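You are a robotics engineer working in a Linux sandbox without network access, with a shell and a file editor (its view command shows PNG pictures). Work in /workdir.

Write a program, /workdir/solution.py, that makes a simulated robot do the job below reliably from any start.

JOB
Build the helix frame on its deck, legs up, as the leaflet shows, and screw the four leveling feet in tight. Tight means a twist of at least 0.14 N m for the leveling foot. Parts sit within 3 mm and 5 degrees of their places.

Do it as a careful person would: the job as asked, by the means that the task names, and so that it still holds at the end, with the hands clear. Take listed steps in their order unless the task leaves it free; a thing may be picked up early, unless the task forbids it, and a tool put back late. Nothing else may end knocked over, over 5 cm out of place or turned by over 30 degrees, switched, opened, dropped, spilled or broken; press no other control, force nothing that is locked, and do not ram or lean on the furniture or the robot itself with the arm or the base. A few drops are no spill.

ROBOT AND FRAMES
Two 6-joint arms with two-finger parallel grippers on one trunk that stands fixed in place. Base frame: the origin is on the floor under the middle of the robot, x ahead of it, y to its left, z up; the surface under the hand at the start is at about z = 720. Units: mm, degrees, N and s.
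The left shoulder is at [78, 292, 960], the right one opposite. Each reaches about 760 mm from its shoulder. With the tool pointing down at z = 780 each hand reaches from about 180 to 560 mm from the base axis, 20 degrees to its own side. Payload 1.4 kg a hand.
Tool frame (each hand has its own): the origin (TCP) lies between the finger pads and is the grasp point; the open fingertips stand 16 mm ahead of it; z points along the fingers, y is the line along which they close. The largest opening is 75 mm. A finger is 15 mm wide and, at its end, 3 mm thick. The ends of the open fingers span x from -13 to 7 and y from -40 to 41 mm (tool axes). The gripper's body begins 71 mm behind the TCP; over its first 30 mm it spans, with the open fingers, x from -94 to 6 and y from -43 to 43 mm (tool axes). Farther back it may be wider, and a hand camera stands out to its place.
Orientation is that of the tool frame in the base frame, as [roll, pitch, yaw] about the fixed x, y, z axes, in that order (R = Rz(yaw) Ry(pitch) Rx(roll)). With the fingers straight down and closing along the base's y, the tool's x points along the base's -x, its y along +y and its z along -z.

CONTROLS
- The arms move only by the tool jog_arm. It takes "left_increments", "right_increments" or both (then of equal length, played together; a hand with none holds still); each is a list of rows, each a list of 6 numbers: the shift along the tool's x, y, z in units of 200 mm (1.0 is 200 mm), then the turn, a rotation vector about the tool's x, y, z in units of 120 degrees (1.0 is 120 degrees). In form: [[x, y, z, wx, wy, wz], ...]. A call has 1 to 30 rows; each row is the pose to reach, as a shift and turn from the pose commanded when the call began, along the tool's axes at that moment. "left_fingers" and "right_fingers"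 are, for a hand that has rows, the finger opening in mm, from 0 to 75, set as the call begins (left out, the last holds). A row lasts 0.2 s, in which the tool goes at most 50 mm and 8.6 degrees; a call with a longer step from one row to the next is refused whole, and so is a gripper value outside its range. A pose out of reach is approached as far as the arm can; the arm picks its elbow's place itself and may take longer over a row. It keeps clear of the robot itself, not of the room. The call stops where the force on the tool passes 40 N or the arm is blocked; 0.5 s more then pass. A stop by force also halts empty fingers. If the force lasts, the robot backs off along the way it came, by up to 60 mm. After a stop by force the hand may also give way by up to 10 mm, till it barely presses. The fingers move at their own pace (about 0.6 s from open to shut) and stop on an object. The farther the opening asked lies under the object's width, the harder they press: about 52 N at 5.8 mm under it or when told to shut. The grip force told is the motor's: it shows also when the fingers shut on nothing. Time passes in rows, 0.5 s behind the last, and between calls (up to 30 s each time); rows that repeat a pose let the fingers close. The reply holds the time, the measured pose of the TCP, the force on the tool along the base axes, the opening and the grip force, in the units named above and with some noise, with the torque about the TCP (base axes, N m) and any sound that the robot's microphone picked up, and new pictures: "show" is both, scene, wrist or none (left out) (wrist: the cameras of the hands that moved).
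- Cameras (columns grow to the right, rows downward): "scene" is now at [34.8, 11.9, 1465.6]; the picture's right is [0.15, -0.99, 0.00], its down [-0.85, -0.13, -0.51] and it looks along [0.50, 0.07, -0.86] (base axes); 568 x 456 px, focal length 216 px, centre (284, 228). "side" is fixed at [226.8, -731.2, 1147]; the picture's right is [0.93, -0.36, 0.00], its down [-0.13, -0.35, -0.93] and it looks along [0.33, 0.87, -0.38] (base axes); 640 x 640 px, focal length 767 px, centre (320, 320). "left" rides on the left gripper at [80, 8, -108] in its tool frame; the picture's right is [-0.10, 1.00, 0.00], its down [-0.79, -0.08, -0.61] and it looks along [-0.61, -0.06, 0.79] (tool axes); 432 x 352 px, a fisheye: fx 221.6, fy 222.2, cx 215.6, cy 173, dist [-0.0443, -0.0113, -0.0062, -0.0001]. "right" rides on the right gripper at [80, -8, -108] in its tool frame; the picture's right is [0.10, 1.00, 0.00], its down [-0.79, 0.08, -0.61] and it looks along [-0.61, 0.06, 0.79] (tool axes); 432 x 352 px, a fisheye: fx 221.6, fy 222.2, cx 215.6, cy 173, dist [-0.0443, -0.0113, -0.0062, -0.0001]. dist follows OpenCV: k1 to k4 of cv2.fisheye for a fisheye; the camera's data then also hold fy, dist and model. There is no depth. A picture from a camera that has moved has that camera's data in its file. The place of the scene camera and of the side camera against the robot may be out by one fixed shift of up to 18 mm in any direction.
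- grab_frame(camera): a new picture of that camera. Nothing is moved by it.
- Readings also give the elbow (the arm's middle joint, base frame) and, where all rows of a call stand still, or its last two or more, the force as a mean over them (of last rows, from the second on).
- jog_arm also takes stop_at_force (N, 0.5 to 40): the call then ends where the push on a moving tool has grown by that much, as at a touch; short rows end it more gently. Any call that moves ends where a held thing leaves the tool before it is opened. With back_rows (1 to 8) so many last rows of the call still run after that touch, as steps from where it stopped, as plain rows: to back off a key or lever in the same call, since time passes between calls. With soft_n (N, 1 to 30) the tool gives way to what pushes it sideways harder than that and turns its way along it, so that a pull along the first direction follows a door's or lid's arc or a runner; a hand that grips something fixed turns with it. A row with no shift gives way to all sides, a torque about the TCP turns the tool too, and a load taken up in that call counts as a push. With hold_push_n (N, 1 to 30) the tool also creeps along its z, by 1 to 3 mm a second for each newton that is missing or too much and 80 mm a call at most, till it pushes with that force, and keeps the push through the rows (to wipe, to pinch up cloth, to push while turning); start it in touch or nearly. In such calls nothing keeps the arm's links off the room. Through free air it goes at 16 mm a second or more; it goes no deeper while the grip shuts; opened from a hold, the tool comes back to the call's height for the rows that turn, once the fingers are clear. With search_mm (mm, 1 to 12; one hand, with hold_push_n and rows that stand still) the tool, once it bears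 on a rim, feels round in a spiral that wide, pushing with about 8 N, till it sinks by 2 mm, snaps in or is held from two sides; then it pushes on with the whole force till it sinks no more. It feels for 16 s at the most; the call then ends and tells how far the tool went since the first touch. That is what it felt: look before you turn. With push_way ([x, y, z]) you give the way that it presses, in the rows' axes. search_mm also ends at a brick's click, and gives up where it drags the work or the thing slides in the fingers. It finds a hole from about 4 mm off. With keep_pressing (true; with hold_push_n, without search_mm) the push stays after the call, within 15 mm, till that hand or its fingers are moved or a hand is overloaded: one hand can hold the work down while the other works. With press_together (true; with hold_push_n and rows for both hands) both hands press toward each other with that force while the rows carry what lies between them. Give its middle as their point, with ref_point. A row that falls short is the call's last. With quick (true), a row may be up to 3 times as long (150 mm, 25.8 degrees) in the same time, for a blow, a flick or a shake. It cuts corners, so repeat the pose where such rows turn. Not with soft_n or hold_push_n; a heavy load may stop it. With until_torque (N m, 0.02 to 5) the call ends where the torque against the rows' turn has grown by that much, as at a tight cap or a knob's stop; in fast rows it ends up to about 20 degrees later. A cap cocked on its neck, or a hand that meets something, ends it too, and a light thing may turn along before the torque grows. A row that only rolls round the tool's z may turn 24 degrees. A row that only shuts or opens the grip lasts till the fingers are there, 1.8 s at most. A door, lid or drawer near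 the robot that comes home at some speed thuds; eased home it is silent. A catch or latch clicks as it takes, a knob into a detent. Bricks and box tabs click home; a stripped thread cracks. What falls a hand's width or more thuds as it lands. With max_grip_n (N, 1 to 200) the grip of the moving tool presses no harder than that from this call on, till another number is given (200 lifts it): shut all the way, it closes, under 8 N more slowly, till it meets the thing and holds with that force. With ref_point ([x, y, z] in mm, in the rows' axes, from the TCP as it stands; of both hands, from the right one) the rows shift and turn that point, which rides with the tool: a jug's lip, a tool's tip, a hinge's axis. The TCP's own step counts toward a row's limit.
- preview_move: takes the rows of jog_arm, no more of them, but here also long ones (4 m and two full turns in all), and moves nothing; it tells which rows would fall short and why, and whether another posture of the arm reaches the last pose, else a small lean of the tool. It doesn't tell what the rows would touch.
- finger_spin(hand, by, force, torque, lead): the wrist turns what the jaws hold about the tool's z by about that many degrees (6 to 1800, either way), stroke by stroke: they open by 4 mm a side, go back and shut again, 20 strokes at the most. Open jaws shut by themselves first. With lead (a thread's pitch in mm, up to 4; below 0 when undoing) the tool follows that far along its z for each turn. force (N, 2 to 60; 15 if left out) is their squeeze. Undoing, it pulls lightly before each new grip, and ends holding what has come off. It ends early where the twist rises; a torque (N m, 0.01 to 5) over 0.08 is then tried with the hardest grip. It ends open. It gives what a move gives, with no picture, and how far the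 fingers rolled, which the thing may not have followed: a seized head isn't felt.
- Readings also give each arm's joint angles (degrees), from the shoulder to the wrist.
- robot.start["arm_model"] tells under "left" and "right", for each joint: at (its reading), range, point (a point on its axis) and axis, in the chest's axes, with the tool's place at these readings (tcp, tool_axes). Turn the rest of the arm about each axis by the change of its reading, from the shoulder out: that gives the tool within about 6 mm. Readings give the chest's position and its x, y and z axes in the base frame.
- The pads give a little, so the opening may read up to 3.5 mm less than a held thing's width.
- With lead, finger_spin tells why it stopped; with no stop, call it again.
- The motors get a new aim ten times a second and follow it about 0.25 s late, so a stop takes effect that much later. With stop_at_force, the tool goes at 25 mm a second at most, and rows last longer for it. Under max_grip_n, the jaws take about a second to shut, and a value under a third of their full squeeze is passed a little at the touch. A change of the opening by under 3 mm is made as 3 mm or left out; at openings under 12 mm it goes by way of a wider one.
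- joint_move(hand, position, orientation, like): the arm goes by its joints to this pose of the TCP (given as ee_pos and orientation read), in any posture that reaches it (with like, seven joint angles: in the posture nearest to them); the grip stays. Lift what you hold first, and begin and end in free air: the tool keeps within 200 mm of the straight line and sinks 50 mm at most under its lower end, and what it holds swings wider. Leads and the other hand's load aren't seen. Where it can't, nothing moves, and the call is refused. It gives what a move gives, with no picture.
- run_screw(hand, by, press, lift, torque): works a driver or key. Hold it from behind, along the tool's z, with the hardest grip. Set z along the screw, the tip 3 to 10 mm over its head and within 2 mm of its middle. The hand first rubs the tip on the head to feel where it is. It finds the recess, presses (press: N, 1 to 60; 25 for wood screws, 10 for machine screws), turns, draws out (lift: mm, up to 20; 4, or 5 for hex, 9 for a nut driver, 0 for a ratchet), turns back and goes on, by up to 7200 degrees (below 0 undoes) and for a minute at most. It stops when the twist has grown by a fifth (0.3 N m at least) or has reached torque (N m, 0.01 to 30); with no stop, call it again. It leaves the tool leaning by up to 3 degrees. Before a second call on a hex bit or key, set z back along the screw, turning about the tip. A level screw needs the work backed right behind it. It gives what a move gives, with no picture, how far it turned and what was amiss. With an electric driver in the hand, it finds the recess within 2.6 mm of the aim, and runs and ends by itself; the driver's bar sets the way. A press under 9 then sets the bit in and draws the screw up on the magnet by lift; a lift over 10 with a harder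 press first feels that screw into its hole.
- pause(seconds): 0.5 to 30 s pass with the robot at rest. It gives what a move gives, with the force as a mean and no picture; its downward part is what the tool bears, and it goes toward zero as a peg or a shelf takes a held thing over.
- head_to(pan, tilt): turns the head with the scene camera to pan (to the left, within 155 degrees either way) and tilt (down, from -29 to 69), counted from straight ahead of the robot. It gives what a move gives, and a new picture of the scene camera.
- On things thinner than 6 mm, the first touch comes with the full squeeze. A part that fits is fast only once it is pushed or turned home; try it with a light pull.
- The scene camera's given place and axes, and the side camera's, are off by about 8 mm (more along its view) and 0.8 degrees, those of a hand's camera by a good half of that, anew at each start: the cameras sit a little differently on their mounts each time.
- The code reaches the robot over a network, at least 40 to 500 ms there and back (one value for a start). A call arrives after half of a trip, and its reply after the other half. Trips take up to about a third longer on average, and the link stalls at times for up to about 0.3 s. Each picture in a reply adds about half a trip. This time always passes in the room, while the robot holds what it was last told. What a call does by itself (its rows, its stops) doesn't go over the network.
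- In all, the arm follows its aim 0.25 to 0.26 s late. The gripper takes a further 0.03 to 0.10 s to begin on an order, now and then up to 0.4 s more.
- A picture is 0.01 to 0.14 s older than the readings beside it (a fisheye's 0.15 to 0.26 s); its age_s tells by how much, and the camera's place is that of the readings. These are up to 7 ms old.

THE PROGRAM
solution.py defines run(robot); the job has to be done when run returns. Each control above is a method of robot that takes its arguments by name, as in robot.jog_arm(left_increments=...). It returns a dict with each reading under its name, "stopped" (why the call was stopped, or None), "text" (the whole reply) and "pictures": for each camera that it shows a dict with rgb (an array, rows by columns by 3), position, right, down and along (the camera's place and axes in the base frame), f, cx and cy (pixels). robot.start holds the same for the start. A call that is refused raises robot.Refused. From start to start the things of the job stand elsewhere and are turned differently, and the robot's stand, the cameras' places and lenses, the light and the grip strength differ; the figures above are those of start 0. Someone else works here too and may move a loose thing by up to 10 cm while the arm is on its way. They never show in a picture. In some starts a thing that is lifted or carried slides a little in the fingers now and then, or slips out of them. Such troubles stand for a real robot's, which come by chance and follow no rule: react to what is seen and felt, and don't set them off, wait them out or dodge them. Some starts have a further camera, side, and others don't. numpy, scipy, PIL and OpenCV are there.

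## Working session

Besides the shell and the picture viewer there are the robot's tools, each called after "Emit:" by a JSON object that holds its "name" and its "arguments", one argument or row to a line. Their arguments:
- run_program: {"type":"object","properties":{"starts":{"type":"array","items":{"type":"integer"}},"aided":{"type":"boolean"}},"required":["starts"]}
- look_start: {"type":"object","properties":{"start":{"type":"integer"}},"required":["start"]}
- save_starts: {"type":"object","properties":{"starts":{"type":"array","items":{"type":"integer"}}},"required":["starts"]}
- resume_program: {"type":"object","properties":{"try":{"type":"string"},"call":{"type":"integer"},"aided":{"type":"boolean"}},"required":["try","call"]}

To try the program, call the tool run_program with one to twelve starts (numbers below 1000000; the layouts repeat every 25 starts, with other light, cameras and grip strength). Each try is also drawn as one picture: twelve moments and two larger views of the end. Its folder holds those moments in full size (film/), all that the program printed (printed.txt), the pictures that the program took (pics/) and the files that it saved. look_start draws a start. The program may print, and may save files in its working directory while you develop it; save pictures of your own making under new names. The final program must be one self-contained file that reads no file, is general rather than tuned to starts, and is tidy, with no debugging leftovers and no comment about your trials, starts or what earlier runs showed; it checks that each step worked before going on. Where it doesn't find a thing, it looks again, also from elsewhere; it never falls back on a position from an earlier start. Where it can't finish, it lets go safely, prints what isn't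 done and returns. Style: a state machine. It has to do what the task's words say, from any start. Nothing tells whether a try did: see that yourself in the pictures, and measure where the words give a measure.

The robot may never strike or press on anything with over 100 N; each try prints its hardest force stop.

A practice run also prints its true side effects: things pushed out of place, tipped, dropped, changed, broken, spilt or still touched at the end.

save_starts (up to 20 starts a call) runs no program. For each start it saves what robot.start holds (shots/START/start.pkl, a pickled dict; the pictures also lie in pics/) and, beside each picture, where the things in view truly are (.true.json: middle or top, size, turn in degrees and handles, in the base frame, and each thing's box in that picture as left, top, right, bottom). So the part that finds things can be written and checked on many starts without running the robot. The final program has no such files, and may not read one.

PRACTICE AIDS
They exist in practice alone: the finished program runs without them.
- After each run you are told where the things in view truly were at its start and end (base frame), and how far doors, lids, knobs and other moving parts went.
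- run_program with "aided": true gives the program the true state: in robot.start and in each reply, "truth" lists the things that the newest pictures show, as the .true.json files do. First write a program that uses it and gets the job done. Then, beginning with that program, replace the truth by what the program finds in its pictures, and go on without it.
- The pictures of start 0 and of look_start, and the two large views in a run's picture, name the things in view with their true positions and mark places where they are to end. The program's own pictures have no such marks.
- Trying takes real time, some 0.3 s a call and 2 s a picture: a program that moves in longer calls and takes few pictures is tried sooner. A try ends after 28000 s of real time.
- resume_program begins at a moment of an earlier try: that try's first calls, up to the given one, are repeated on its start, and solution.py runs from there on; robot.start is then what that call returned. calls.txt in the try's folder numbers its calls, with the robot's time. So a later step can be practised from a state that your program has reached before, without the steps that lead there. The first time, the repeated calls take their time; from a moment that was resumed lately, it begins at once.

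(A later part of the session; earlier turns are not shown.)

```bash
cd /workdir/dev && cat src/90_job.py
```

```text
# ---------------------------------------------------------------- the job

PARKS = {"left": down((270, 310, 980)), "right": down((270, -390, 980))}
IN_BERTH = {"long joist": (3, 0.6, 0.3, 0.5, 0.1, 0.3), "cross joist": (3, 0.6, 0.3, 0.5, 0.1, 0.3),
            "leg": (1.5, 1.5, 0.3, 1, 1, 1.5)}
IN_SEAT = {"long joist": (0.3, 0.3, 0.2, 0.3, 0.1, 0.1), "cross joist": (0.3, 0.3, 0.2, 0.3, 0.1, 0.1),
           "leg": (0.8, 0.8, 0.3, 0.6, 0.6, 1)}
ASTRAY = (3, 3, 6, 2, 2, 2)
BEARINGS = {"long joist": [(-60, 0, -47), (60, 0, -47)], "cross joist": [(-105, 0, -40), (105, 0, -40)],
            "leg": [(0, 0, -LEG_HEIGHT)], "foot": [(0, 0, -HEAD / 2 - STUD)]}
PROBES = np.array([(x, y, 0) for x in np.arange(-5, 5.1, 0.5) for y in np.arange(-5, 5.1, 0.5)])


def ledges(name, seat):
    """The heights over its seat at which a part may catch on its way down, with the offset that gets it past each."""
    outward = np.sign(KINDS[name].seats[seat][:3, 3]) * (1, 1, 0)
    if name == "long joist":
        return [(32, 3.5 * outward)] * bool(outward.any()) + [(7, 0 * outward)]
    if name == "cross joist":
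        return [(40, 0.7 * outward), (32, 0.7 * outward), (20, 0 * outward)]
    if name == "leg":
        return [(40, -2.5 * outward), (32, 1.0 * outward)]
    return [(7, 0 * outward)]


class Setback(Exception):
    """Something went wrong; the job goes on with the given state."""

    def __init__(self, trouble, state):
        super().__init__(trouble)
        self.state = state


class Job:
    """A state machine: each state is a method that returns the next one, or raises a Setback."""

    def __init__(self, robot):
        self.robot, self.world = robot, World(robot.start)
        self.planner = Planner(self.world)
        self.arms = {hand: Arm(robot, self.world, hand) for hand in HANDS}
        self.route, self.turner, self.like = None, None, np.eye(4)
        self.feet_seen, self.no_feet = False, []
        self.setbacks = self.pulls = 0
        self.world.items = [
            Item("deck", DECK, "deck", np.eye(4)), Item("rack", JOIST_RACK, "joist rack", np.eye(4)),
            Item("rack", LEG_RACK, "leg rack", np.eye(4)), *(Item("leg", LEG, "leg rack", berth) for berth in LEG_BERTHS),
            *(Item(name, KINDS[name].shape, "joist rack", berth) for name, berth in JOIST_BERTHS)]

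    def run(self):
        state = self.begin
        while state:
            try:
                state = state()
            except (Setback, self.robot.Refused) as trouble:
                print(trouble)
                self.setbacks += 1
                state = getattr(trouble, "state", self.recover)
                if self.setbacks > 12:
                    state = {13: self.give_up, 14: self.finish}.get(self.setbacks, self.report)

    # ------------------------------------------------------------ helpers

    def parts(self, name):
        return [item for item in self.world.items if item.kind == name]

    def leg_in(self, seat):
        return next(leg for leg in self.parts("leg") if leg.seat == seat)

    def travel(self, hand, goal, opening=None, show=False):
        arm = self.arms[hand]
        stops = [stop + arm.droop for stop in self.planner.way(hand, goal, opening or arm.opening)]
        stopped = arm.play([*np.repeat(stops, 2, axis=0), stops[-1]], fingers=opening, show=show)["stopped"]
        self.check_grip(hand)
        if stopped:
            raise Setback(f"the {hand} arm met something on its way", self.recover)
        if not arm.sure:
            arm.jump(stops[-1])

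    def park(self, hand):
        if norm(gap(self.arms[hand].tool, PARKS[hand])[:3]) > 50:
            self.travel(hand, PARKS[hand])

    def check_grip(self, hand):
        part = self.world.held(hand)
        if part and abs(self.arms[hand].opening - part.width) > 3.5:
            self.leave(part)
            part.lost = True
            raise Setback(f"the {part.kind} has slipped out of the fingers", self.recover)

    def leave(self, part):
        """Notes that a part now lies loose where it is thought to be."""
        place = self.world.pose(part)
        self.world.attach(part, min(BASES, key=lambda base: norm(gap(self.world.frame(base), place)[:3])))
        part.seat, part.views = None, []

    def clasp(self, hand, part, grasp):
        """Shuts the fingers on a part, and tells whether they hold it."""
        arm, kind = self.arms[hand], KINDS[part.kind]
        arm.grip(0, max_grip_n=45 if part.kind == "foot" else 200)
        if not -3.5 < arm.opening - kind.widths[grasp] < 2.5:
            return False
        self.world.attach(part, hand)
        off = inv(kind.grasps[grasp]) @ inv(part.pose)
        part.pose = inv(kind.grasps[grasp] @ twist(np.r_[off[:3, 3], rotvec(off[:3, :3])] * (1, 0, 1, 0, 1, 0)))
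        part.seat, part.width = None, arm.opening
        return True

    def seat_pose(self, part, seat):
        """Where a part is to be, in the deck's frame."""
        pose = KINDS[part.kind].seats[seat] @ self.like
        if part.kind == "foot":
            pose[:2, 3] = self.leg_in(seat).pose[:2, 3]
        return pose

    def misfit(self, part, seat):
        """How far the points on which a part bears are from their places, along the deck's axes."""
        pose = inv(self.world.frame("deck")) @ self.world.pose(part)
        return carry(pose, BEARINGS[part.kind]) - carry(self.seat_pose(part, seat), BEARINGS[part.kind])

    # ------------------------------------------------------------ looking

    def view(self, camera):
        pictures = (self.arms[camera].reply.pop("pictures", None) if camera in HANDS else None) or {}
        return self.world.view({"pictures": pictures} if camera in pictures else self.robot.grab_frame(camera=camera), camera)

    def look(self, hand, free=None, wide=False):
        views = [self.view(hand)]
        fit = self.world.measure(views, free, wide)
        return self.world.accept(fit if fit.sound or wide else self.world.measure(views, free, True))

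    def look_from(self, hand, point, far, yaw, free=None):
        self.travel(hand, self.planner.vantage(hand, point, far, yaw), None if self.world.held(hand) else 75, True)
        return self.look(hand, free, True)

    def refit(self, cameras, part, tight, loose):
        """Looks at a part, and takes it to be off by more than tight only where that fits clearly better."""
        views = [self.view(camera) for camera in cameras]
        fit, rival = self.world.measure(views, {part: tight}), self.world.measure(views, {part: loose}, True)
        better = rival.sound and (not fit.sound or rival.amount[part] > 1.04 * fit.amount[part] + 4)
        return self.world.accept(rival if better else fit)

    def move_foot(self, foot, pose):
        """Gives a foot a new place and axis; how it is turned about the axis is kept."""
        foot.pose = inv(self.world.frame(foot.parent)) @ rigid(aligned(self.world.pose(foot), pose[:3, 2])[:3, :3], pose[:3, 3])

    def refit_foot(self, foot, views, *doubts):
        """Fits a foot with each of these doubts of place and axis; a later one has to fit clearly better."""
        pose, best = self.world.pose(foot), (0.0, None)
        for spread, swing in doubts:
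            found, score = fit_foot(views, pose[:3, 3], pose[:3, 2], spread, np.radians(swing), near(pose, spread, abs(swing).max()))
            if score > best[0] + 0.12:
                best = score, found
        if best[0] > 0.7:
            self.move_foot(foot, best[1])
        return best[0] > 0.7

    def sight(self, hand, part):
        """Looks at a part that stands or lies free, and tells whether it is still there."""
        if part.kind == "foot":
            fit = self.look(hand)
        elif part.seat is None:
            fit = self.refit([hand], part, IN_BERTH[part.kind], ASTRAY)
        else:
            fit = self.refit([hand], part, IN_SEAT[part.kind], ASTRAY)
        if not fit.sound:
            raise Setback("things are not where they were", self.survey)
        if part.kind != "foot":
            return fit.share[part] > 0.45
        if part.seat is not None:
            return self.refit_foot(part, fit.views, (np.diag([0.7, 0.7, 0.3]), np.eye(3)), (np.diag([2, 2, 4]), 4 * np.eye(3)))
        relief, centre = self.planner.relief([part]), self.world.pose(part)[:3, 3]
        pose, score = max((fit_lying_foot(fit.views, relief, centre, spread) for spread in (3, 7)), key=lambda found: found[1])
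        if score < 0.8:
            return False
        joint_pose, joint_score = fit_lying_foot(part.views[-2:] + fit.views, relief, pose[:3, 3], 2)
        agreed = joint_score > score - 0.2
        part.views = part.views * bool(agreed) + fit.views
        self.move_foot(part, joint_pose if agreed else pose)
        return True

    def check_hold(self, part, thorough):
        """Measures how a part lies in the fingers, and where the deck is."""
        hand = part.parent
        if part.kind == "foot":
            fit = self.look(hand, {self.leg_in(self.route.stop): IN_SEAT["leg"]})
            across = self.arms[hand].tool[:3, 1]
            aside = unit(np.cross(across, self.world.pose(part)[:3, 3] - fit.views[0].pose[:3, 3]))
            plane = np.eye(3) - 0.9 * np.outer(across, across)
            doubts = [(0.3 * np.eye(3) + 0.8 * np.outer(aside, aside), 2 * plane), (3.5 * plane, 12 * plane)]
            self.refit_foot(part, fit.views, *doubts[:1 + thorough])
        else:
            across = abs(part.pose[1, :3])
            slid = np.r_[(0.4 if part.kind == "leg" else 1, 0.4, 0.8) * (1 - across), 0.5 * across]
            fit = (self.refit([hand, "scene"], part, 0.25 + slid, 0.25 + 8 * slid) if thorough
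                   else self.look(hand, {part: 0.25 + slid}))
        if not fit.sound:
            raise Setback("the deck is not where it was", self.survey)

    # ------------------------------------------------------------ finding things

    def begin(self):
        for hand, arm in self.arms.items():
            arm.jump(self.world.readings(hand, PARKS[hand]))
        return self.survey

    def survey(self):
        """Finds the deck and both racks, first from the head and then from each hand."""
        world, planner = self.world, self.planner
        for hand in HANDS:
            self.park(hand)
        view = self.view("scene")
        for base in BASES:
            items = [item for item in world.items if item.parent == base and not item.lost and item.kind != "foot"]
            pose, score = locate(view, base, items)
            if score < 0.3:
                raise Setback(f"the {base} is not in sight", self.turn_head)
            if base == "deck" and abs(wrap(yaw_of(pose) - yaw_of(world.frame(base)))) > 90:
                pose = pose @ turn(z=180)
            world.place(base, pose, (14, 14, 2))
        world.accept(world.measure([view]))
        if planner.edge is None:
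            planner.edge = table_edge(view, world.frame("deck"))
            planner.fences = fences(world.frame("deck"), world.frame("joist rack"))
        for hand, base, offset in (("left", "deck", (-40, 110, 20)), ("left", "joist rack", (-40, -60, 40)),
                                   ("right", "deck", (-40, -130, 20))):
            self.park(other(hand))
            if not self.look_from(hand, world.frame(base)[:3, 3] + offset, 300, 0).sound:
                raise Setback(f"the {hand} hand doesn't see the {base} where the head does", self.turn_head)
        return self.find_feet

    def turn_head(self):
        pan, tilt = self.robot.start["head pan, tilt"]
        side = (-1) ** self.setbacks
        self.world.read(self.robot.head_to(pan=pan + 12 * side, tilt=min(tilt + 5 * side, 68)))
        return self.survey

    def find_feet(self):
        """Looks over the leg rack, and where one got lost, for the feet that lie loose."""
        world = self.world
        losses = [world.pose(foot)[:3, 3] * (1, 1, 0) + TABLE * EZ for foot in self.parts("foot") if foot.lost]
        loose = [foot for foot in self.parts("foot") if foot.seat is None and foot.parent not in HANDS]
        looks = [("right", carry(world.frame("leg rack"), (x, y, 15)), yaw)
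                 for x, y, yaw in ((-80, 50, 25), (70, 70, 20), (60, 20, -25), (-70, 30, -25))]
        looks += [(HANDS[int(spot[1] < 100)], spot + offset, yaw) for spot in losses
                  for offset, yaw in (((-50, 50, 20), 20), ((40, 0, 20), 0), ((-50, -50, 20), -20))]
        views = []
        for hand, point, yaw in looks:
            self.park(other(hand))
            views += self.look_from(hand, point, 270, yaw).views
        spots = np.dstack([GRID, np.full(GRID.shape[:2], TABLE)])
        region = (abs(carry(inv(world.frame("leg rack")), spots)[..., :2] - (0, 30)) < (240, 200)).all(-1)
        for spot in losses:
            region |= np.linalg.norm(spots - spot, axis=-1) < 240
        relief = self.planner.relief(loose)
        found = [fit_lying_foot(views, relief, spot, 5) for spot in dark_spots(views, region, 14 + 10 * len(losses))]
        world.items = [item for item in world.items if item not in loose]
        for pose, score in sorted(found, key=lambda entry: -entry[1]):
            taken = [world.pose(foot) for foot in self.parts("foot")] + self.no_feet * bool(score < 1.0)
            if score > 0.75 and len(self.parts("foot")) < 4 and all(norm(gap(pose, rival)[:3]) > 22 for rival in taken):
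                world.items.append(Item("foot", FOOT, "leg rack", inv(world.frame("leg rack")) @ pose))
                world.items[-1].views = views[:4]
        world.items += [foot for foot in loose if foot.lost][:4 - len(self.parts("foot"))]
        self.feet_seen = all(leg.done for leg in self.parts("leg"))
        return self.choose if self.route else self.draw_deck

    # ------------------------------------------------------------ building

    def draw_deck(self):
        """Pulls the deck by one of its brackets to where the arms reach all of it."""
        world, planner = self.world, self.planner
        way, relief = planner.pull(), planner.relief()
        if norm(way) < 25 + 10 * self.pulls or self.pulls > 2:
            return self.choose
        grasps = np.array([down((i * x, j * y, 38), yaw + flip, tilt) for i in (1, -1) for j in (1, -1)
                           for x, y, yaw in ((101, 86, 90), (116, 71, 0)) for flip in (0, 180) for tilt in range(-20, 41, 10)])
        tools, beyond = world.frame("deck") @ grasps, way + 5 * unit(way)
        scores = {hand: np.minimum(planner.ease(hand, tools, 28, relief, 50), world.room(hand, shift(*beyond) @ tools))
                  - 0.02 * tools[:, 0, 3] + 8 * -tools[:, 2, 2] for hand in HANDS}
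        hand = max(HANDS, key=lambda side: scores[side].max())
        arm, grasp = self.arms[hand], grasps[scores[hand].argmax()]
        self.park(other(hand))
        self.travel(hand, shift(z=50) @ world.frame("deck") @ grasp, 28, True)
        if not self.look(hand, wide=True).sound:
            raise Setback("the deck is not where it was", self.survey)
< truncated lines 285-317 >
                return self.screw
        route = self.planner.next_route(parts, seats) if parts else None
        if route is None:
            raise Setback(f"no {name} can be taken", self.survey)
        self.route, route.part.target = route, route.seat
        return self.take

    def take(self):
        world, route = self.world, self.route
        hand, part, kind = route.hand, route.part, KINDS[route.part.kind]
        arm, planned = self.arms[hand], world.pose(part) @ kind.grasps[route.grasp]

        def goal():
            return world.pose(part) @ kind.grasps[route.grasp]

        self.park(other(hand))
        self.travel(hand, shift(z=kind.lift) @ planned, kind.openings[route.grasp], True)
        if not self.sight(hand, part):
            return self.look_again
        if max(map(norm, gap(planned, goal()).reshape(2, 3))) > 9:
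            raise Setback(f"the {part.kind} lies otherwise than thought", self.choose)
        arm.settle(goal(), show=True)
        self.look(hand, {} if part.kind == "foot" else {part: np.array(IN_BERTH[part.kind]) / 2})
        miss, part.origin = norm(gap(arm.tool, goal())[:3]), world.pose(part)
        if miss > 1.8 and arm.reach(goal(), 2.5, 2) > 4.5 or not self.clasp(hand, part, route.grasp):
            arm.grip(kind.openings[route.grasp])
            arm.slide(shift(z=kind.lift) @ arm.tool)
            self.shun(part, route.grasp)
            raise Setback(f"the fingers missed the {part.kind}", self.choose)
        arm.slide(shift(z=kind.lift) @ arm.tool, 6)
        self.check_grip(hand)
        return self.carry_on

    @staticmethod
    def shun(part, grasp):
        grasps = KINDS[part.kind].grasps
        unlike = np.linalg.norm((grasps - grasps[grasp]) * (2, 2, 2, 0.04), axis=(1, 2))
        part.shunned = part.shunned + 6 * np.exp(-unlike ** 2 / 2)

    def look_again(self):
        """Looks from elsewhere for a part that wasn't seen where it should be."""
        part, hand = self.route.part, self.route.hand
        place = self.world.pose(part)
        for yaw in (30, -30):
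            self.travel(hand, self.planner.vantage(hand, place[:3, 3], 230, yaw), 75, True)
            if self.sight(hand, part):
                self.shun(part, self.route.grasp)
                raise Setback(f"the {part.kind} is hard to see", self.choose)
        self.no_feet += [place] * (part.kind == "foot")
        self.leave(part)
        part.lost = True
        raise Setback(f"the {part.kind} is not where it was", self.survey)

    def carry_on(self):
        route = self.route
        if route.rest is not None:
            return self.set_down
        return self.hand_over if route.passed and route.part.parent == route.hand else self.bring

    def set_down(self):
        """Lays the held part down in the pose that the route names."""
        part, lift = self.route.part, KINDS[self.route.part.kind].lift
        arm, goal = self.arms[part.parent], self.route.rest @ inv(part.pose)
        self.travel(arm.hand, shift(z=lift) @ goal, show=True)
        self.look(arm.hand)
        arm.settle(goal, 4)
        arm.grip(part.width + 14)
        self.leave(part)
        arm.slide(shift(z=lift) @ arm.tool)
        self.feet_seen = False
        raise Setback(f"the {part.kind} is laid down to be taken anew", self.choose)

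    def put_back(self):
        self.route.rest = self.route.part.origin
        return self.set_down

    def hand_over(self):
        world, route, part = self.world, self.route, self.route.part
        kind, giver = KINDS[part.kind], part.parent
        taker = other(giver)
        arm, given = self.arms[taker], inv(part.pose)
        gets = self.planner.puts(taker, part, route.stop, self.planner.relief())[0] - kind.costs
        _, _, grasp = self.planner.pair(kind, given[None], [part.width], np.zeros(1), gets)
        place = None if grasp is None else self.planner.meeting(part, giver, given, kind.grasps[grasp])
        if place is None:
            raise Setback(f"the {part.kind} can't be handed over", self.put_back)
        self.park(taker)
        self.travel(giver, place @ given)
        self.arms[giver].settle(place @ given)
        self.check_grip(giver)

        def goal(back):
            return world.pose(part) @ kind.grasps[grasp] @ shift(z=-back)

        opening = kind.openings[grasp] + 10
        self.travel(taker, goal(STAND_OFF), opening, True)
        for back, slack, cameras in ((32, 7, [taker, "scene"]), (0, 2, [taker])):
            doubt = np.array([1, 1, 1, 0.3, 0.3, 0.3]) * slack
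            fit = world.accept(world.measure([self.view(camera) for camera in cameras], {part: doubt}, slack > 3))
            if fit.share[part] < 0.45:
                arm.slide(goal(STAND_OFF))
                raise Setback(f"the other hand doesn't see the {part.kind}", self.hand_over)
            arm.settle(goal(back), show=back > 0)
        if not self.clasp(taker, part, grasp):
            arm.grip(opening)
            arm.slide(goal(STAND_OFF))
            raise Setback(f"the other hand missed the {part.kind}", self.hand_over)
        self.arms[giver].grip(self.arms[giver].opening + 18)
        self.arms[giver].slide(self.arms[giver].tool @ shift(z=-STAND_OFF))
        self.park(giver)
        return self.bring

    def bring(self):
        """Carries the part to just over its seat, and measures how it lies in the fingers."""
        world, route, part = self.world, self.route, self.route.part
        hand, kind = part.parent, KINDS[part.kind]
        score, like = self.planner.puts(hand, part, route.stop, self.planner.relief(), inv(part.pose)[None])
        if score[0] < NEVER / 2:
            raise Setback(f"the {part.kind} can't be seated as it lies in the fingers",
                          self.put_back if part.kind == "foot" else self.hand_over)
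        self.like, before = kind.turns[like[0]], part.pose
        self.park(other(hand))
        self.travel(hand, shift(z=kind.lift) @ world.frame("deck") @ self.seat_pose(part, route.stop) @ inv(part.pose), show=True)
        self.check_hold(part, True)
        if max(map(norm, gap(before, part.pose).reshape(2, 3))) > 6:
            raise Setback(f"the {part.kind} has slid in the fingers", self.bring)
        return self.seat

    def seat(self):
        """Lowers the part, feeling its way past each ledge on which it may catch."""
        part = self.route.part
        arm, steps = self.arms[part.parent], ledges(part.kind, self.route.stop)
        arm.reach(self.over_seat(steps[0][1], steps[0][0] + 10), 2.5, 2, show=True)
        self.check_hold(part, False)
        home = all(self.pass_ledge(level, offset) for level, offset in steps)
        if home:
            self.shake(arm.line(self.over_seat(np.zeros(3), -6), 2.5))
        self.world.loosen("deck", (1.5, 1.5, 0.4))
        self.look(arm.hand)
        if home and self.height() < max(3.5, 0.4 * steps[-1][0]):
            return self.let_go
        arm.slide(shift(z=KINDS[part.kind].lift - self.height()) @ arm.tool, 4)
        self.check_grip(arm.hand)
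        raise Setback(f"the {part.kind} didn't go home", self.bring)

    def over_seat(self, offset, height, yaw=0.0):
        """The tool's pose at which the held part is this far beside and above its seat."""
        part = self.route.part
        place = shift(*offset + height * EZ) @ self.seat_pose(part, self.route.stop) @ turn(z=yaw)
        return self.world.frame("deck") @ place @ inv(part.pose)

    def height(self):
        return self.misfit(self.route.part, self.route.stop)[:, 2].max()

    def shake(self, poses):
        arm = self.arms[self.route.part.parent]
        poses = poses + poses[-1:] * (len(poses) % 2)
        arm.play(arm.shaken(poses + poses[-1:], [1.6] * len(poses) + [0]))
        self.check_grip(arm.hand)

    def pass_ledge(self, level, offset):
        """Goes down past a ledge: straight, then rubbing in a spiral or hopping to where the opening is likeliest."""
        part, seat = self.route.part, self.route.stop
        arm = self.arms[part.parent]
        if self.height() > level + 12:
            arm.reach(self.over_seat(offset, level + 9), 2.5, 2, show=True)
            self.look(arm.hand)
        if self.height() > level - 4:
            self.shake([self.over_seat(offset, h) for h in np.arange(min(self.height(), level + 5), level - 8.1, -1.1)])
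        chances = np.exp(-(PROBES ** 2).sum(1) / 6)
        aim = bias = np.zeros(3)
        for attempt in range(8):
            top = self.height()
            if top < level - 3.5:
                return True
            if attempt % 3 == 0 and part.kind != "foot":
                turns = zip(np.linspace(2, 5, 23), np.arange(23) * 0.8 + attempt)
                self.shake([self.over_seat(offset + radius * np.array([math.cos(a), math.sin(a), 0]), top - 3.5, 0.6 * math.sin(2.3 * a))
                            for radius, a in turns] + [self.over_seat(offset, h) for h in np.linspace(top - 4, level - 8, 5)])
                continue
            landed = self.misfit(part, seat).mean(0) * (1, 1, 0) - offset
            chances = chances * (1 - 0.7 * np.exp(-((PROBES - landed) ** 2).sum(1) / 2.5))
            bias, aim = np.clip(bias + 0.3 * (aim - landed), -3, 3), PROBES[chances.argmax()]
            arm.settle(self.over_seat(offset + aim + bias, top + 5), show=attempt % 3 == 1)
            if attempt % 3 == 1:
                self.world.loosen("deck", (1.5, 1.5, 0.4))
                self.check_hold(part, False)
            self.shake([self.over_seat(offset + aim + bias, h) for h in np.arange(top + 4, level - 7.1, -1.1)])
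        return self.height() < level - 3.5

    def let_go(self):
        """Opens the fingers, draws back and checks that the part stands in its seat."""
        world, route, part = self.world, self.route, self.route.part
        arm, kind = self.arms[part.parent], KINDS[part.kind]
        arm.relax()
        arm.grip(part.width + 16)
        part.parent, part.pose, part.seat = "deck", self.seat_pose(part, route.stop), route.stop
        part.shunned, route.hand = 0.0, arm.hand
        arm.slide(shift(z=kind.lift) @ arm.tool, show=True)
        world.loosen("deck", (1, 1, 0.3))
        if not self.sight(arm.hand, part):
            return self.look_again
        if abs(self.misfit(part, route.stop)).max() > 4:
            raise Setback(f"the {part.kind} isn't home", self.choose)
        if part.kind != "leg":
            part.pose = self.seat_pose(part, route.stop)
        if route.stop != route.seat:
            return self.choose
        return self.screw if part.kind == "foot" else self.tick

    def tick(self):
        self.route.part.done, self.setbacks = True, 0
        print(f"{self.route.part.kind} {self.route.seat + 1} is in place")
        return self.choose

    # ------------------------------------------------------------ screwing

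    def screw(self):
        """Brings a hand over a foot that stands in its leg."""
        foot = self.route.part
        hand, tilt, yaws = self.planner.stroke(foot)
        if hand is None:
            raise Setback("no hand can turn the foot", self.survey)
        self.turner = Turner(self.arms[hand], foot, self.leg_in(foot.seat), tilt, yaws)
        self.park(other(hand))
        self.travel(hand, self.turner.tool(40), 50, True)
        if not self.look(hand, {self.turner.leg: IN_SEAT["leg"]}).sound:
            raise Setback("the deck is not where it was", self.survey)
        self.arms[hand].settle(self.turner.tool(6))
        return self.spin

    def regrip(self, yaw, force):
        turner, arm = self.turner, self.turner.arm
        turner.go_back(yaw)
        self.world.loosen("deck", (1, 1, 0.3))
        self.look(arm.hand, {turner.leg: np.array(IN_SEAT["leg"]) / 2})
        if norm(gap(arm.tool, turner.tool())[:3]) > 2:
            arm.reach(turner.tool(), 2, 2)
        arm.grip(0, max_grip_n=force)
        self.wind(0)

    def wind(self, by):
        turner = self.turner
        if by:
            turner.turn(by)
        if not turner.grips:
            turner.release()
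            turner.arm.slide(shift(z=45) @ turner.arm.tool)
            self.world.loosen("deck", (4, 4, 1))
            raise Setback("the fingers are off the foot", self.screw)

    def spin(self):
        """One stroke with a light grip, which slips when the foot is snug; near the thread's end in small steps."""
        turner, foot, snug = self.turner, self.turner.foot, False
        if foot.turned > 2.5 * TURNS:
            raise Setback("the foot doesn't get tight", self.give_up)
        self.regrip(turner.yaws[0], 15)
        while turner.yaw > turner.yaws[-1] + 6 and not snug:
            by = min(np.clip(TURNS - 100 - foot.turned, 12, 120), turner.yaw - turner.yaws[-1])
            self.wind(by)
            snug = turner.strain > 0.11 + 0.003 * turner.tilt
            turner.idling += [turner.strain + np.median(turner.idling)] * (not snug)
        turner.release()
        return self.tighten if snug else self.spin

    def tighten(self):
        """Turns on with a hard grip, in steps that the wrist's give takes up, till the twist is ample."""
        turner, foot, felt = self.turner, self.turner.foot, 0.0
        self.regrip(turner.yaws[len(turner.yaws) // 4], 55)
        last = max(turner.yaw - 40, turner.yaws[-1])
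        while turner.yaw > last and felt < 0.45:
            self.wind(2.5)
            felt = felt + turner.strain - 0.15 if turner.strain > 0.15 else 0.0
        turner.release()
        if felt < 0.45:
            return self.spin
        turner.arm.slide(shift(z=45) @ turner.arm.tool, show=True)
        foot.pose = shift(z=-THREAD) @ self.seat_pose(foot, foot.seat)
        self.world.loosen("deck", (3, 3, 1))
        seen = self.sight(turner.arm.hand, foot)
        if foot.turned < TURNS - 150 and not (seen and self.misfit(foot, foot.seat)[0, 2] < 2.5 - THREAD):
            raise Setback("the foot is stiff, but not down", self.screw)
        return self.tick

    # ------------------------------------------------------------ mishaps and the end

    def recover(self):
        """Lifts the hands clear and looks everything over again."""
        for hand, arm in self.arms.items():
            if arm.tool[2, 3] < 930:
                arm.slide(shift(z=50) @ arm.tool, fingers=None if self.world.held(hand) else max(arm.opening, 30))
        return self.survey

    def give_up(self):
        return self.put_back if any(self.world.held(hand) for hand in HANDS) else self.finish

    def finish(self):
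        for hand in HANDS:
            self.park(hand)
        return self.report

    def report(self):
        missing = {name: len(kind.seats) - sum(part.done for part in self.parts(name)) for name, kind in KINDS.items()}
        undone = ", ".join(f"{count} x {name}" for name, count in missing.items() if count)
        print(f"not done: {undone}" if undone else "the frame is built and its feet are tight")


def run(robot):
    Job(robot).run()
```

```bash
cd /workdir/dev && sed -n 280,322p src/90_job.py; cat src/50_world.py
```

```text
        arm, grasp = self.arms[hand], grasps[scores[hand].argmax()]
        self.park(other(hand))
        self.travel(hand, shift(z=50) @ world.frame("deck") @ grasp, 28, True)
        if not self.look(hand, wide=True).sound:
            raise Setback("the deck is not where it was", self.survey)
        self.pulls += 1
        arm.settle(world.frame("deck") @ grasp)
        arm.grip(0, max_grip_n=200)
        if abs(arm.opening - JOIST_WIDTH) < 3:
            start, hold = arm.tool, inv(arm.tool) @ world.frame("deck")
            lever = (start[:3, 3] - world.frame("deck")[:3, 3])[1]
            arm.play(arm.shaken(arm.line(nudge(start, np.r_[beyond, 0, 0, -0.022 * lever]), 5), 1.0))
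            arm.relax()
            world.place("deck", arm.tool @ hold, (5, 5, 1.5))
        arm.grip(28)
        arm.slide(shift(z=70) @ arm.tool, show=True)
        if not self.look(hand, wide=True).sound:
            raise Setback("the deck is not where it was pulled to", self.survey)
        return self.draw_deck

    def choose(self):
        """Picks the next part, in the leaflet's order, and plans its route."""
        if any(self.world.held(hand) for hand in HANDS):
            return self.carry_on
        for name, kind in KINDS.items():
            seats = [seat for seat in range(len(kind.seats)) if not any(p.done and p.seat == seat for p in self.parts(name))]
            if seats:
                break
        else:
            return self.finish
        if name == "foot" and not self.feet_seen:
            return self.find_feet
        parts = [part for part in self.parts(name) if not part.done and not part.lost]
        for part in parts:
            if part.seat is not None:
                parts, seats = [part], [part.target]
            if part.turned:
                self.route = Route(0, part, part.seat)
                return self.screw
        route = self.planner.next_route(parts, seats) if parts else None
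        if route is None:
            raise Setback(f"no {name} can be taken", self.survey)
        self.route, route.part.target = route, route.seat
# ---------------------------------------------------------------- what is known about the scene

HANDS = ("left", "right")
BASES = ("deck", "joist rack", "leg rack")
SAG = np.array([0, 0.08, 0.05, 0.7, 0.3, 0.3])  # degrees that each joint yields per N m, unseen by its motor
TRUNK = (130, 840)  # front and top of the robot's own plate, from which the arms keep their distance
PLAY = np.array([0.9, 0.9, 0.9, 0.25, 0.25, 0.25])  # error of the tool's pose that is new at each place
DOUBTS = {
    **{(hand, key): sigma for hand in HANDS for key, sigma in (
        ("zero", [1.0, 1.2, 1.2, 2.4, 1.8, 1.8]), ("sag", [0, 0.08, 0.15, 0.3, 0.3, 0.3]), ("base", [10, 6, 4]),
        ("mount", [4, 4, 4.5, 0.3, 0.3, 0.3]), ("play", PLAY))},
    "scene": [8, 8, 8, 0.6, 0.6, 0.6],
    **{base: [0, 0, 0] for base in BASES},
}


class Item:
    """A shape with its pose in a parent frame: the deck, a rack or a hand."""

    def __init__(self, kind, shape, parent, pose):
        self.kind, self.shape, self.parent, self.pose = kind, shape, parent, pose
        self.seat = self.target = None  # the seat on the deck that it stands in, and the one that it is meant for
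        self.origin = None  # the parent and pose from which it was taken
        self.width = 0.0  # the opening at which the fingers took it
        self.turned = 0.0  # how far it has been screwed in
        self.shunned = 0.0  # for each grasp, how much speaks against trying it again
        self.views = []
        self.done = self.lost = False


class World:
    """A Kalman filter over the arms' errors, the cameras' mounts and the places of deck and racks."""

    def __init__(self, start):
        ends = np.cumsum([len(sigma) for sigma in DOUBTS.values()])
        self.slots = {key: slice(end - len(sigma), end) for (key, sigma), end in zip(DOUBTS.items(), ends)}
        self.mean = np.zeros(ends[-1])
        self.cov = np.diag(np.concatenate(list(DOUBTS.values())) ** 2)
        self.chains = {hand: Chain(start["arm_model"][hand], np.array(start["chest position"])) for hand in HANDS}
        self.angles, self.openings, self.items, self.stops = {}, {}, [], 0
        self.read(start)
        self.mounts = {hand: inv(self.chains[hand].pose(self.angles[hand])) @ View(start["pictures"][hand]).given
                       for hand in HANDS}
        self.scene_camera = View(start["pictures"]["scene"]).given

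    def read(self, reply):
        self.stops += bool(reply.get("stopped"))
        for hand in HANDS:
            angles = self.chains[hand].sharpen(np.array(reply[hand + "_joint angles"])[JOINTS],
                                               rigid(from_euler(reply[hand + "_orientation"]), reply[hand + "_ee_pos"]))
            kept = math.exp(-norm(angles - self.angles.get(hand, angles)) / 15)
            at = self.slots[hand, "play"]
            self.mean[at] *= kept
            self.cov[at] *= kept
            self.cov[:, at] *= kept
            self.cov[at, at] += np.diag(PLAY ** 2 * (1.03 - kept ** 2))
            self.angles[hand], self.openings[hand] = angles, reply[hand + "_opening"]

    def place(self, base, pose, sigma=(10, 10, 2)):
        at = self.slots[base]
        self.mean[at] = pose[0, 3], pose[1, 3], yaw_of(pose)
        self.cov[at] = self.cov[:, at] = 0
        self.loosen(base, sigma)

    def loosen(self, base, sigma):
        self.cov[self.slots[base], self.slots[base]] += np.diag(np.square(sigma, dtype=float))

    def _bent(self, hand, angles, state):
        sag = (SAG + state[self.slots[hand, "sag"]]) * self.chains[hand].weight(angles)
        return state[self.slots[hand, "zero"]] + sag

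    def _offset(self, hand, state):
        return state[self.slots[hand, "play"]] + np.r_[state[self.slots[hand, "base"]], 0, 0, 0]

    def tool(self, hand, angles=None, state=None):
        """The true pose of the tool at these readings."""
        angles = self.angles[hand] if angles is None else angles
        state = self.mean if state is None else state
        return nudge(self.chains[hand].pose(angles + self._bent(hand, angles, state)), self._offset(hand, state))

    def joints(self, hand):
        return self.chains[hand].links(self.angles[hand])[1] + self.mean[self.slots[hand, "base"]]

    def held(self, hand):
        return next((item for item in self.items if item.parent == hand), None)

    def _solved(self, hand, poses):
        offset, poses = self._offset(hand, self.mean), np.array(poses)
        poses[..., :3, :3] = rot(-offset[3:]) @ poses[..., :3, :3]
        poses[..., :3, 3] -= offset[:3]
        return self.chains[hand].solve(poses)

    def readings(self, hand, pose):
        """The joint readings at which the tool truly has this pose."""
        angles = self._solved(hand, pose)[0]
        return angles - self._bent(hand, angles, self.mean)

    def room(self, hand, poses):
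        """How easily the arm reaches each of these poses (below 0: not at all)."""
        angles, spare = self._solved(hand, poses)
        angles = angles - self.mean[self.slots[hand, "zero"]]
        hull = carry_all(np.asarray(poses), HAND_CORNERS)[..., ::2] - self.mean[self.slots[hand, "base"]][::2]
        off_trunk = np.linalg.norm(np.maximum(hull - TRUNK, 0), axis=-1).min(-1)
        chain = self.chains[hand]
        return np.min([chain.room(angles, spare), angles[..., 2] - chain.crook - 12, off_trunk - 44], 0)

    def spare(self, hand, poses):
        """The length of arm that is left to stretch at each of these poses."""
        return self._solved(hand, poses)[1]

    def frame(self, name, state=None):
        state = self.mean if state is None else state
        if name in HANDS:
            return self.tool(name, state=state)
        if name in BASES:
            x, y, yaw = state[self.slots[name]]
            return planar(x, y, TABLE, yaw)
        if name == "scene camera":
            return nudge(self.scene_camera, state[self.slots["scene"]])
        if name == "table":
            return shift(z=TABLE)
        hand = name.split()[0]
        return self.tool(hand, state=state) @ nudge(self.mounts[hand], state[self.slots[hand, "mount"]])

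    def pose(self, item):
        return self.frame(item.parent) @ item.pose

    def attach(self, item, parent):
        item.pose, item.parent = inv(self.frame(parent)) @ self.pose(item), parent

    def view(self, reply, camera):
        view = View(reply["pictures"][camera])
        view.camera = camera
        if camera == "scene":
            self.scene_camera = view.given
        view.pose = self.frame(camera + " camera")
        for hand in HANDS:
            if hand == camera:
                mask_hand(view, self.tool(hand), self.openings[hand])
            else:
                mask_arm(view, self.joints(hand), self.tool(hand), self.openings[hand])
        return view

    def _sensitivity(self, names):
        """How the named frames shift and turn with the state."""
        blocks = []
        for name in names:
            block, pose, owner = np.zeros((6, len(self.mean))), self.frame(name), name.replace(" camera", "")
            for key, at in self.slots.items():
                if owner in (key, key[0]):
                    for i in range(at.start, at.stop):
                        state = self.mean.copy()
                        state[i] += 0.01
                        block[:, i] = gap(pose, self.frame(name, state)) / 0.01
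            blocks.append(block)
        return np.vstack(blocks)

    def _cast(self, view, free):
        """The items that matter in a view, each with the shape to trace and the weight of its edges."""
        cast = []
        for item in self.items:
            points = carry(self.pose(item), item.shape.skin)
            if item in free or not item.lost and view.clear(view.pixels(points), view.inside).any():
                near = view.camera == "scene" or np.linalg.norm(points - view.pose[:3, 3], axis=1).min() < 330
                weight = 1.0 if item in free or item.parent == "deck" else 0.5 * near * (item.parent in BASES)
                shape = item.shape if item.parent in BASES else item.shape.whole
                cast.append((item, shape, weight * (len(shape.points) > 0)))
        if view.camera in HANDS and not self.held(view.camera) and self.openings[view.camera] > 15:
            cast += [(Item("finger", finger, view.camera, shift(y=side * self.openings[view.camera] / 2)), finger, 0.3)
                     for side, finger in FINGERS.items()]
        return cast

    def measure(self, views, free=None, wide=False):
        """Fits all that the views show. free maps items to how far their own poses may be off.

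        Returns the fit, with the share and the amount of each item's edges that were found.
        """
        free = free or {}
        casts = [self._cast(view, free) for view in views]
        names = sorted({view.camera + " camera" for view in views} | {role[0].parent for cast in casts for role in cast})
        poses = [self.frame(name) for name in names]
        link = self._sensitivity(names)
        variance, modes = np.linalg.eigh(link @ self.cov @ link.T)
        modes, variance = modes[:, variance > 1e-5], variance[variance > 1e-5]
        count, root = len(variance), modes * np.sqrt(variance)

        def own_pose(item, x):
            if item not in free:
                return item.pose
            at = count + 6 * list(free).index(item)
            return item.pose @ twist(x[at:at + 6] * np.asarray(free[item]))

        def layout(x):
            frames = dict(zip(names, map(nudge, poses, (root @ x[:count]).reshape(-1, 6))))
            eyes = [inv(frames[view.camera + " camera"]) for view in views]
            return [[(shape, eye @ frames[item.parent] @ own_pose(item, x), weight) for item, shape, weight in cast]
                    for eye, cast in zip(eyes, casts)]

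        fit = Fit(views, layout, np.ones(count + 6 * len(free)))
        if wide or fit.refine().support(view=0)[0] < 0.72:
            fit.x[:] = 0
            fit.search(1.3, 30 if wide else 16)
        share, amount = fit.support(view=0)
        fit.sound = share > 0.55 and amount > 60
        fit.share, fit.amount = {}, {}
        for item in self.items:
            traces = [t for v, t in fit.traces if casts[v][t.index][0] is item]
            fit.amount[item] = sum((t.trust * t.good).sum() for t in traces)
            fit.share[item] = fit.amount[item] / (sum(t.trust.sum() for t in traces) + 1e-6)
        fit.gain = self.cov @ link.T @ modes / np.sqrt(variance)
        fit.poses = {item: own_pose(item, fit.x) for item in free if fit.share[item] > 0.4}
        return fit

    def accept(self, fit):
        """Takes a fit into the estimate if it is sound."""
        if fit.sound:
            count = fit.gain.shape[1]
            self.mean += fit.gain @ fit.x[:count]
            self.cov += fit.gain @ (np.linalg.inv(fit.normal)[:count, :count] - np.eye(count)) @ fit.gain.T
            for item, pose in fit.poses.items():
                item.pose = pose
            for view in fit.views:
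                view.pose = self.frame(view.camera + " camera")
            for base in BASES:
                self.loosen(base, (0.3, 0.3, 0.06))
        return fit
```

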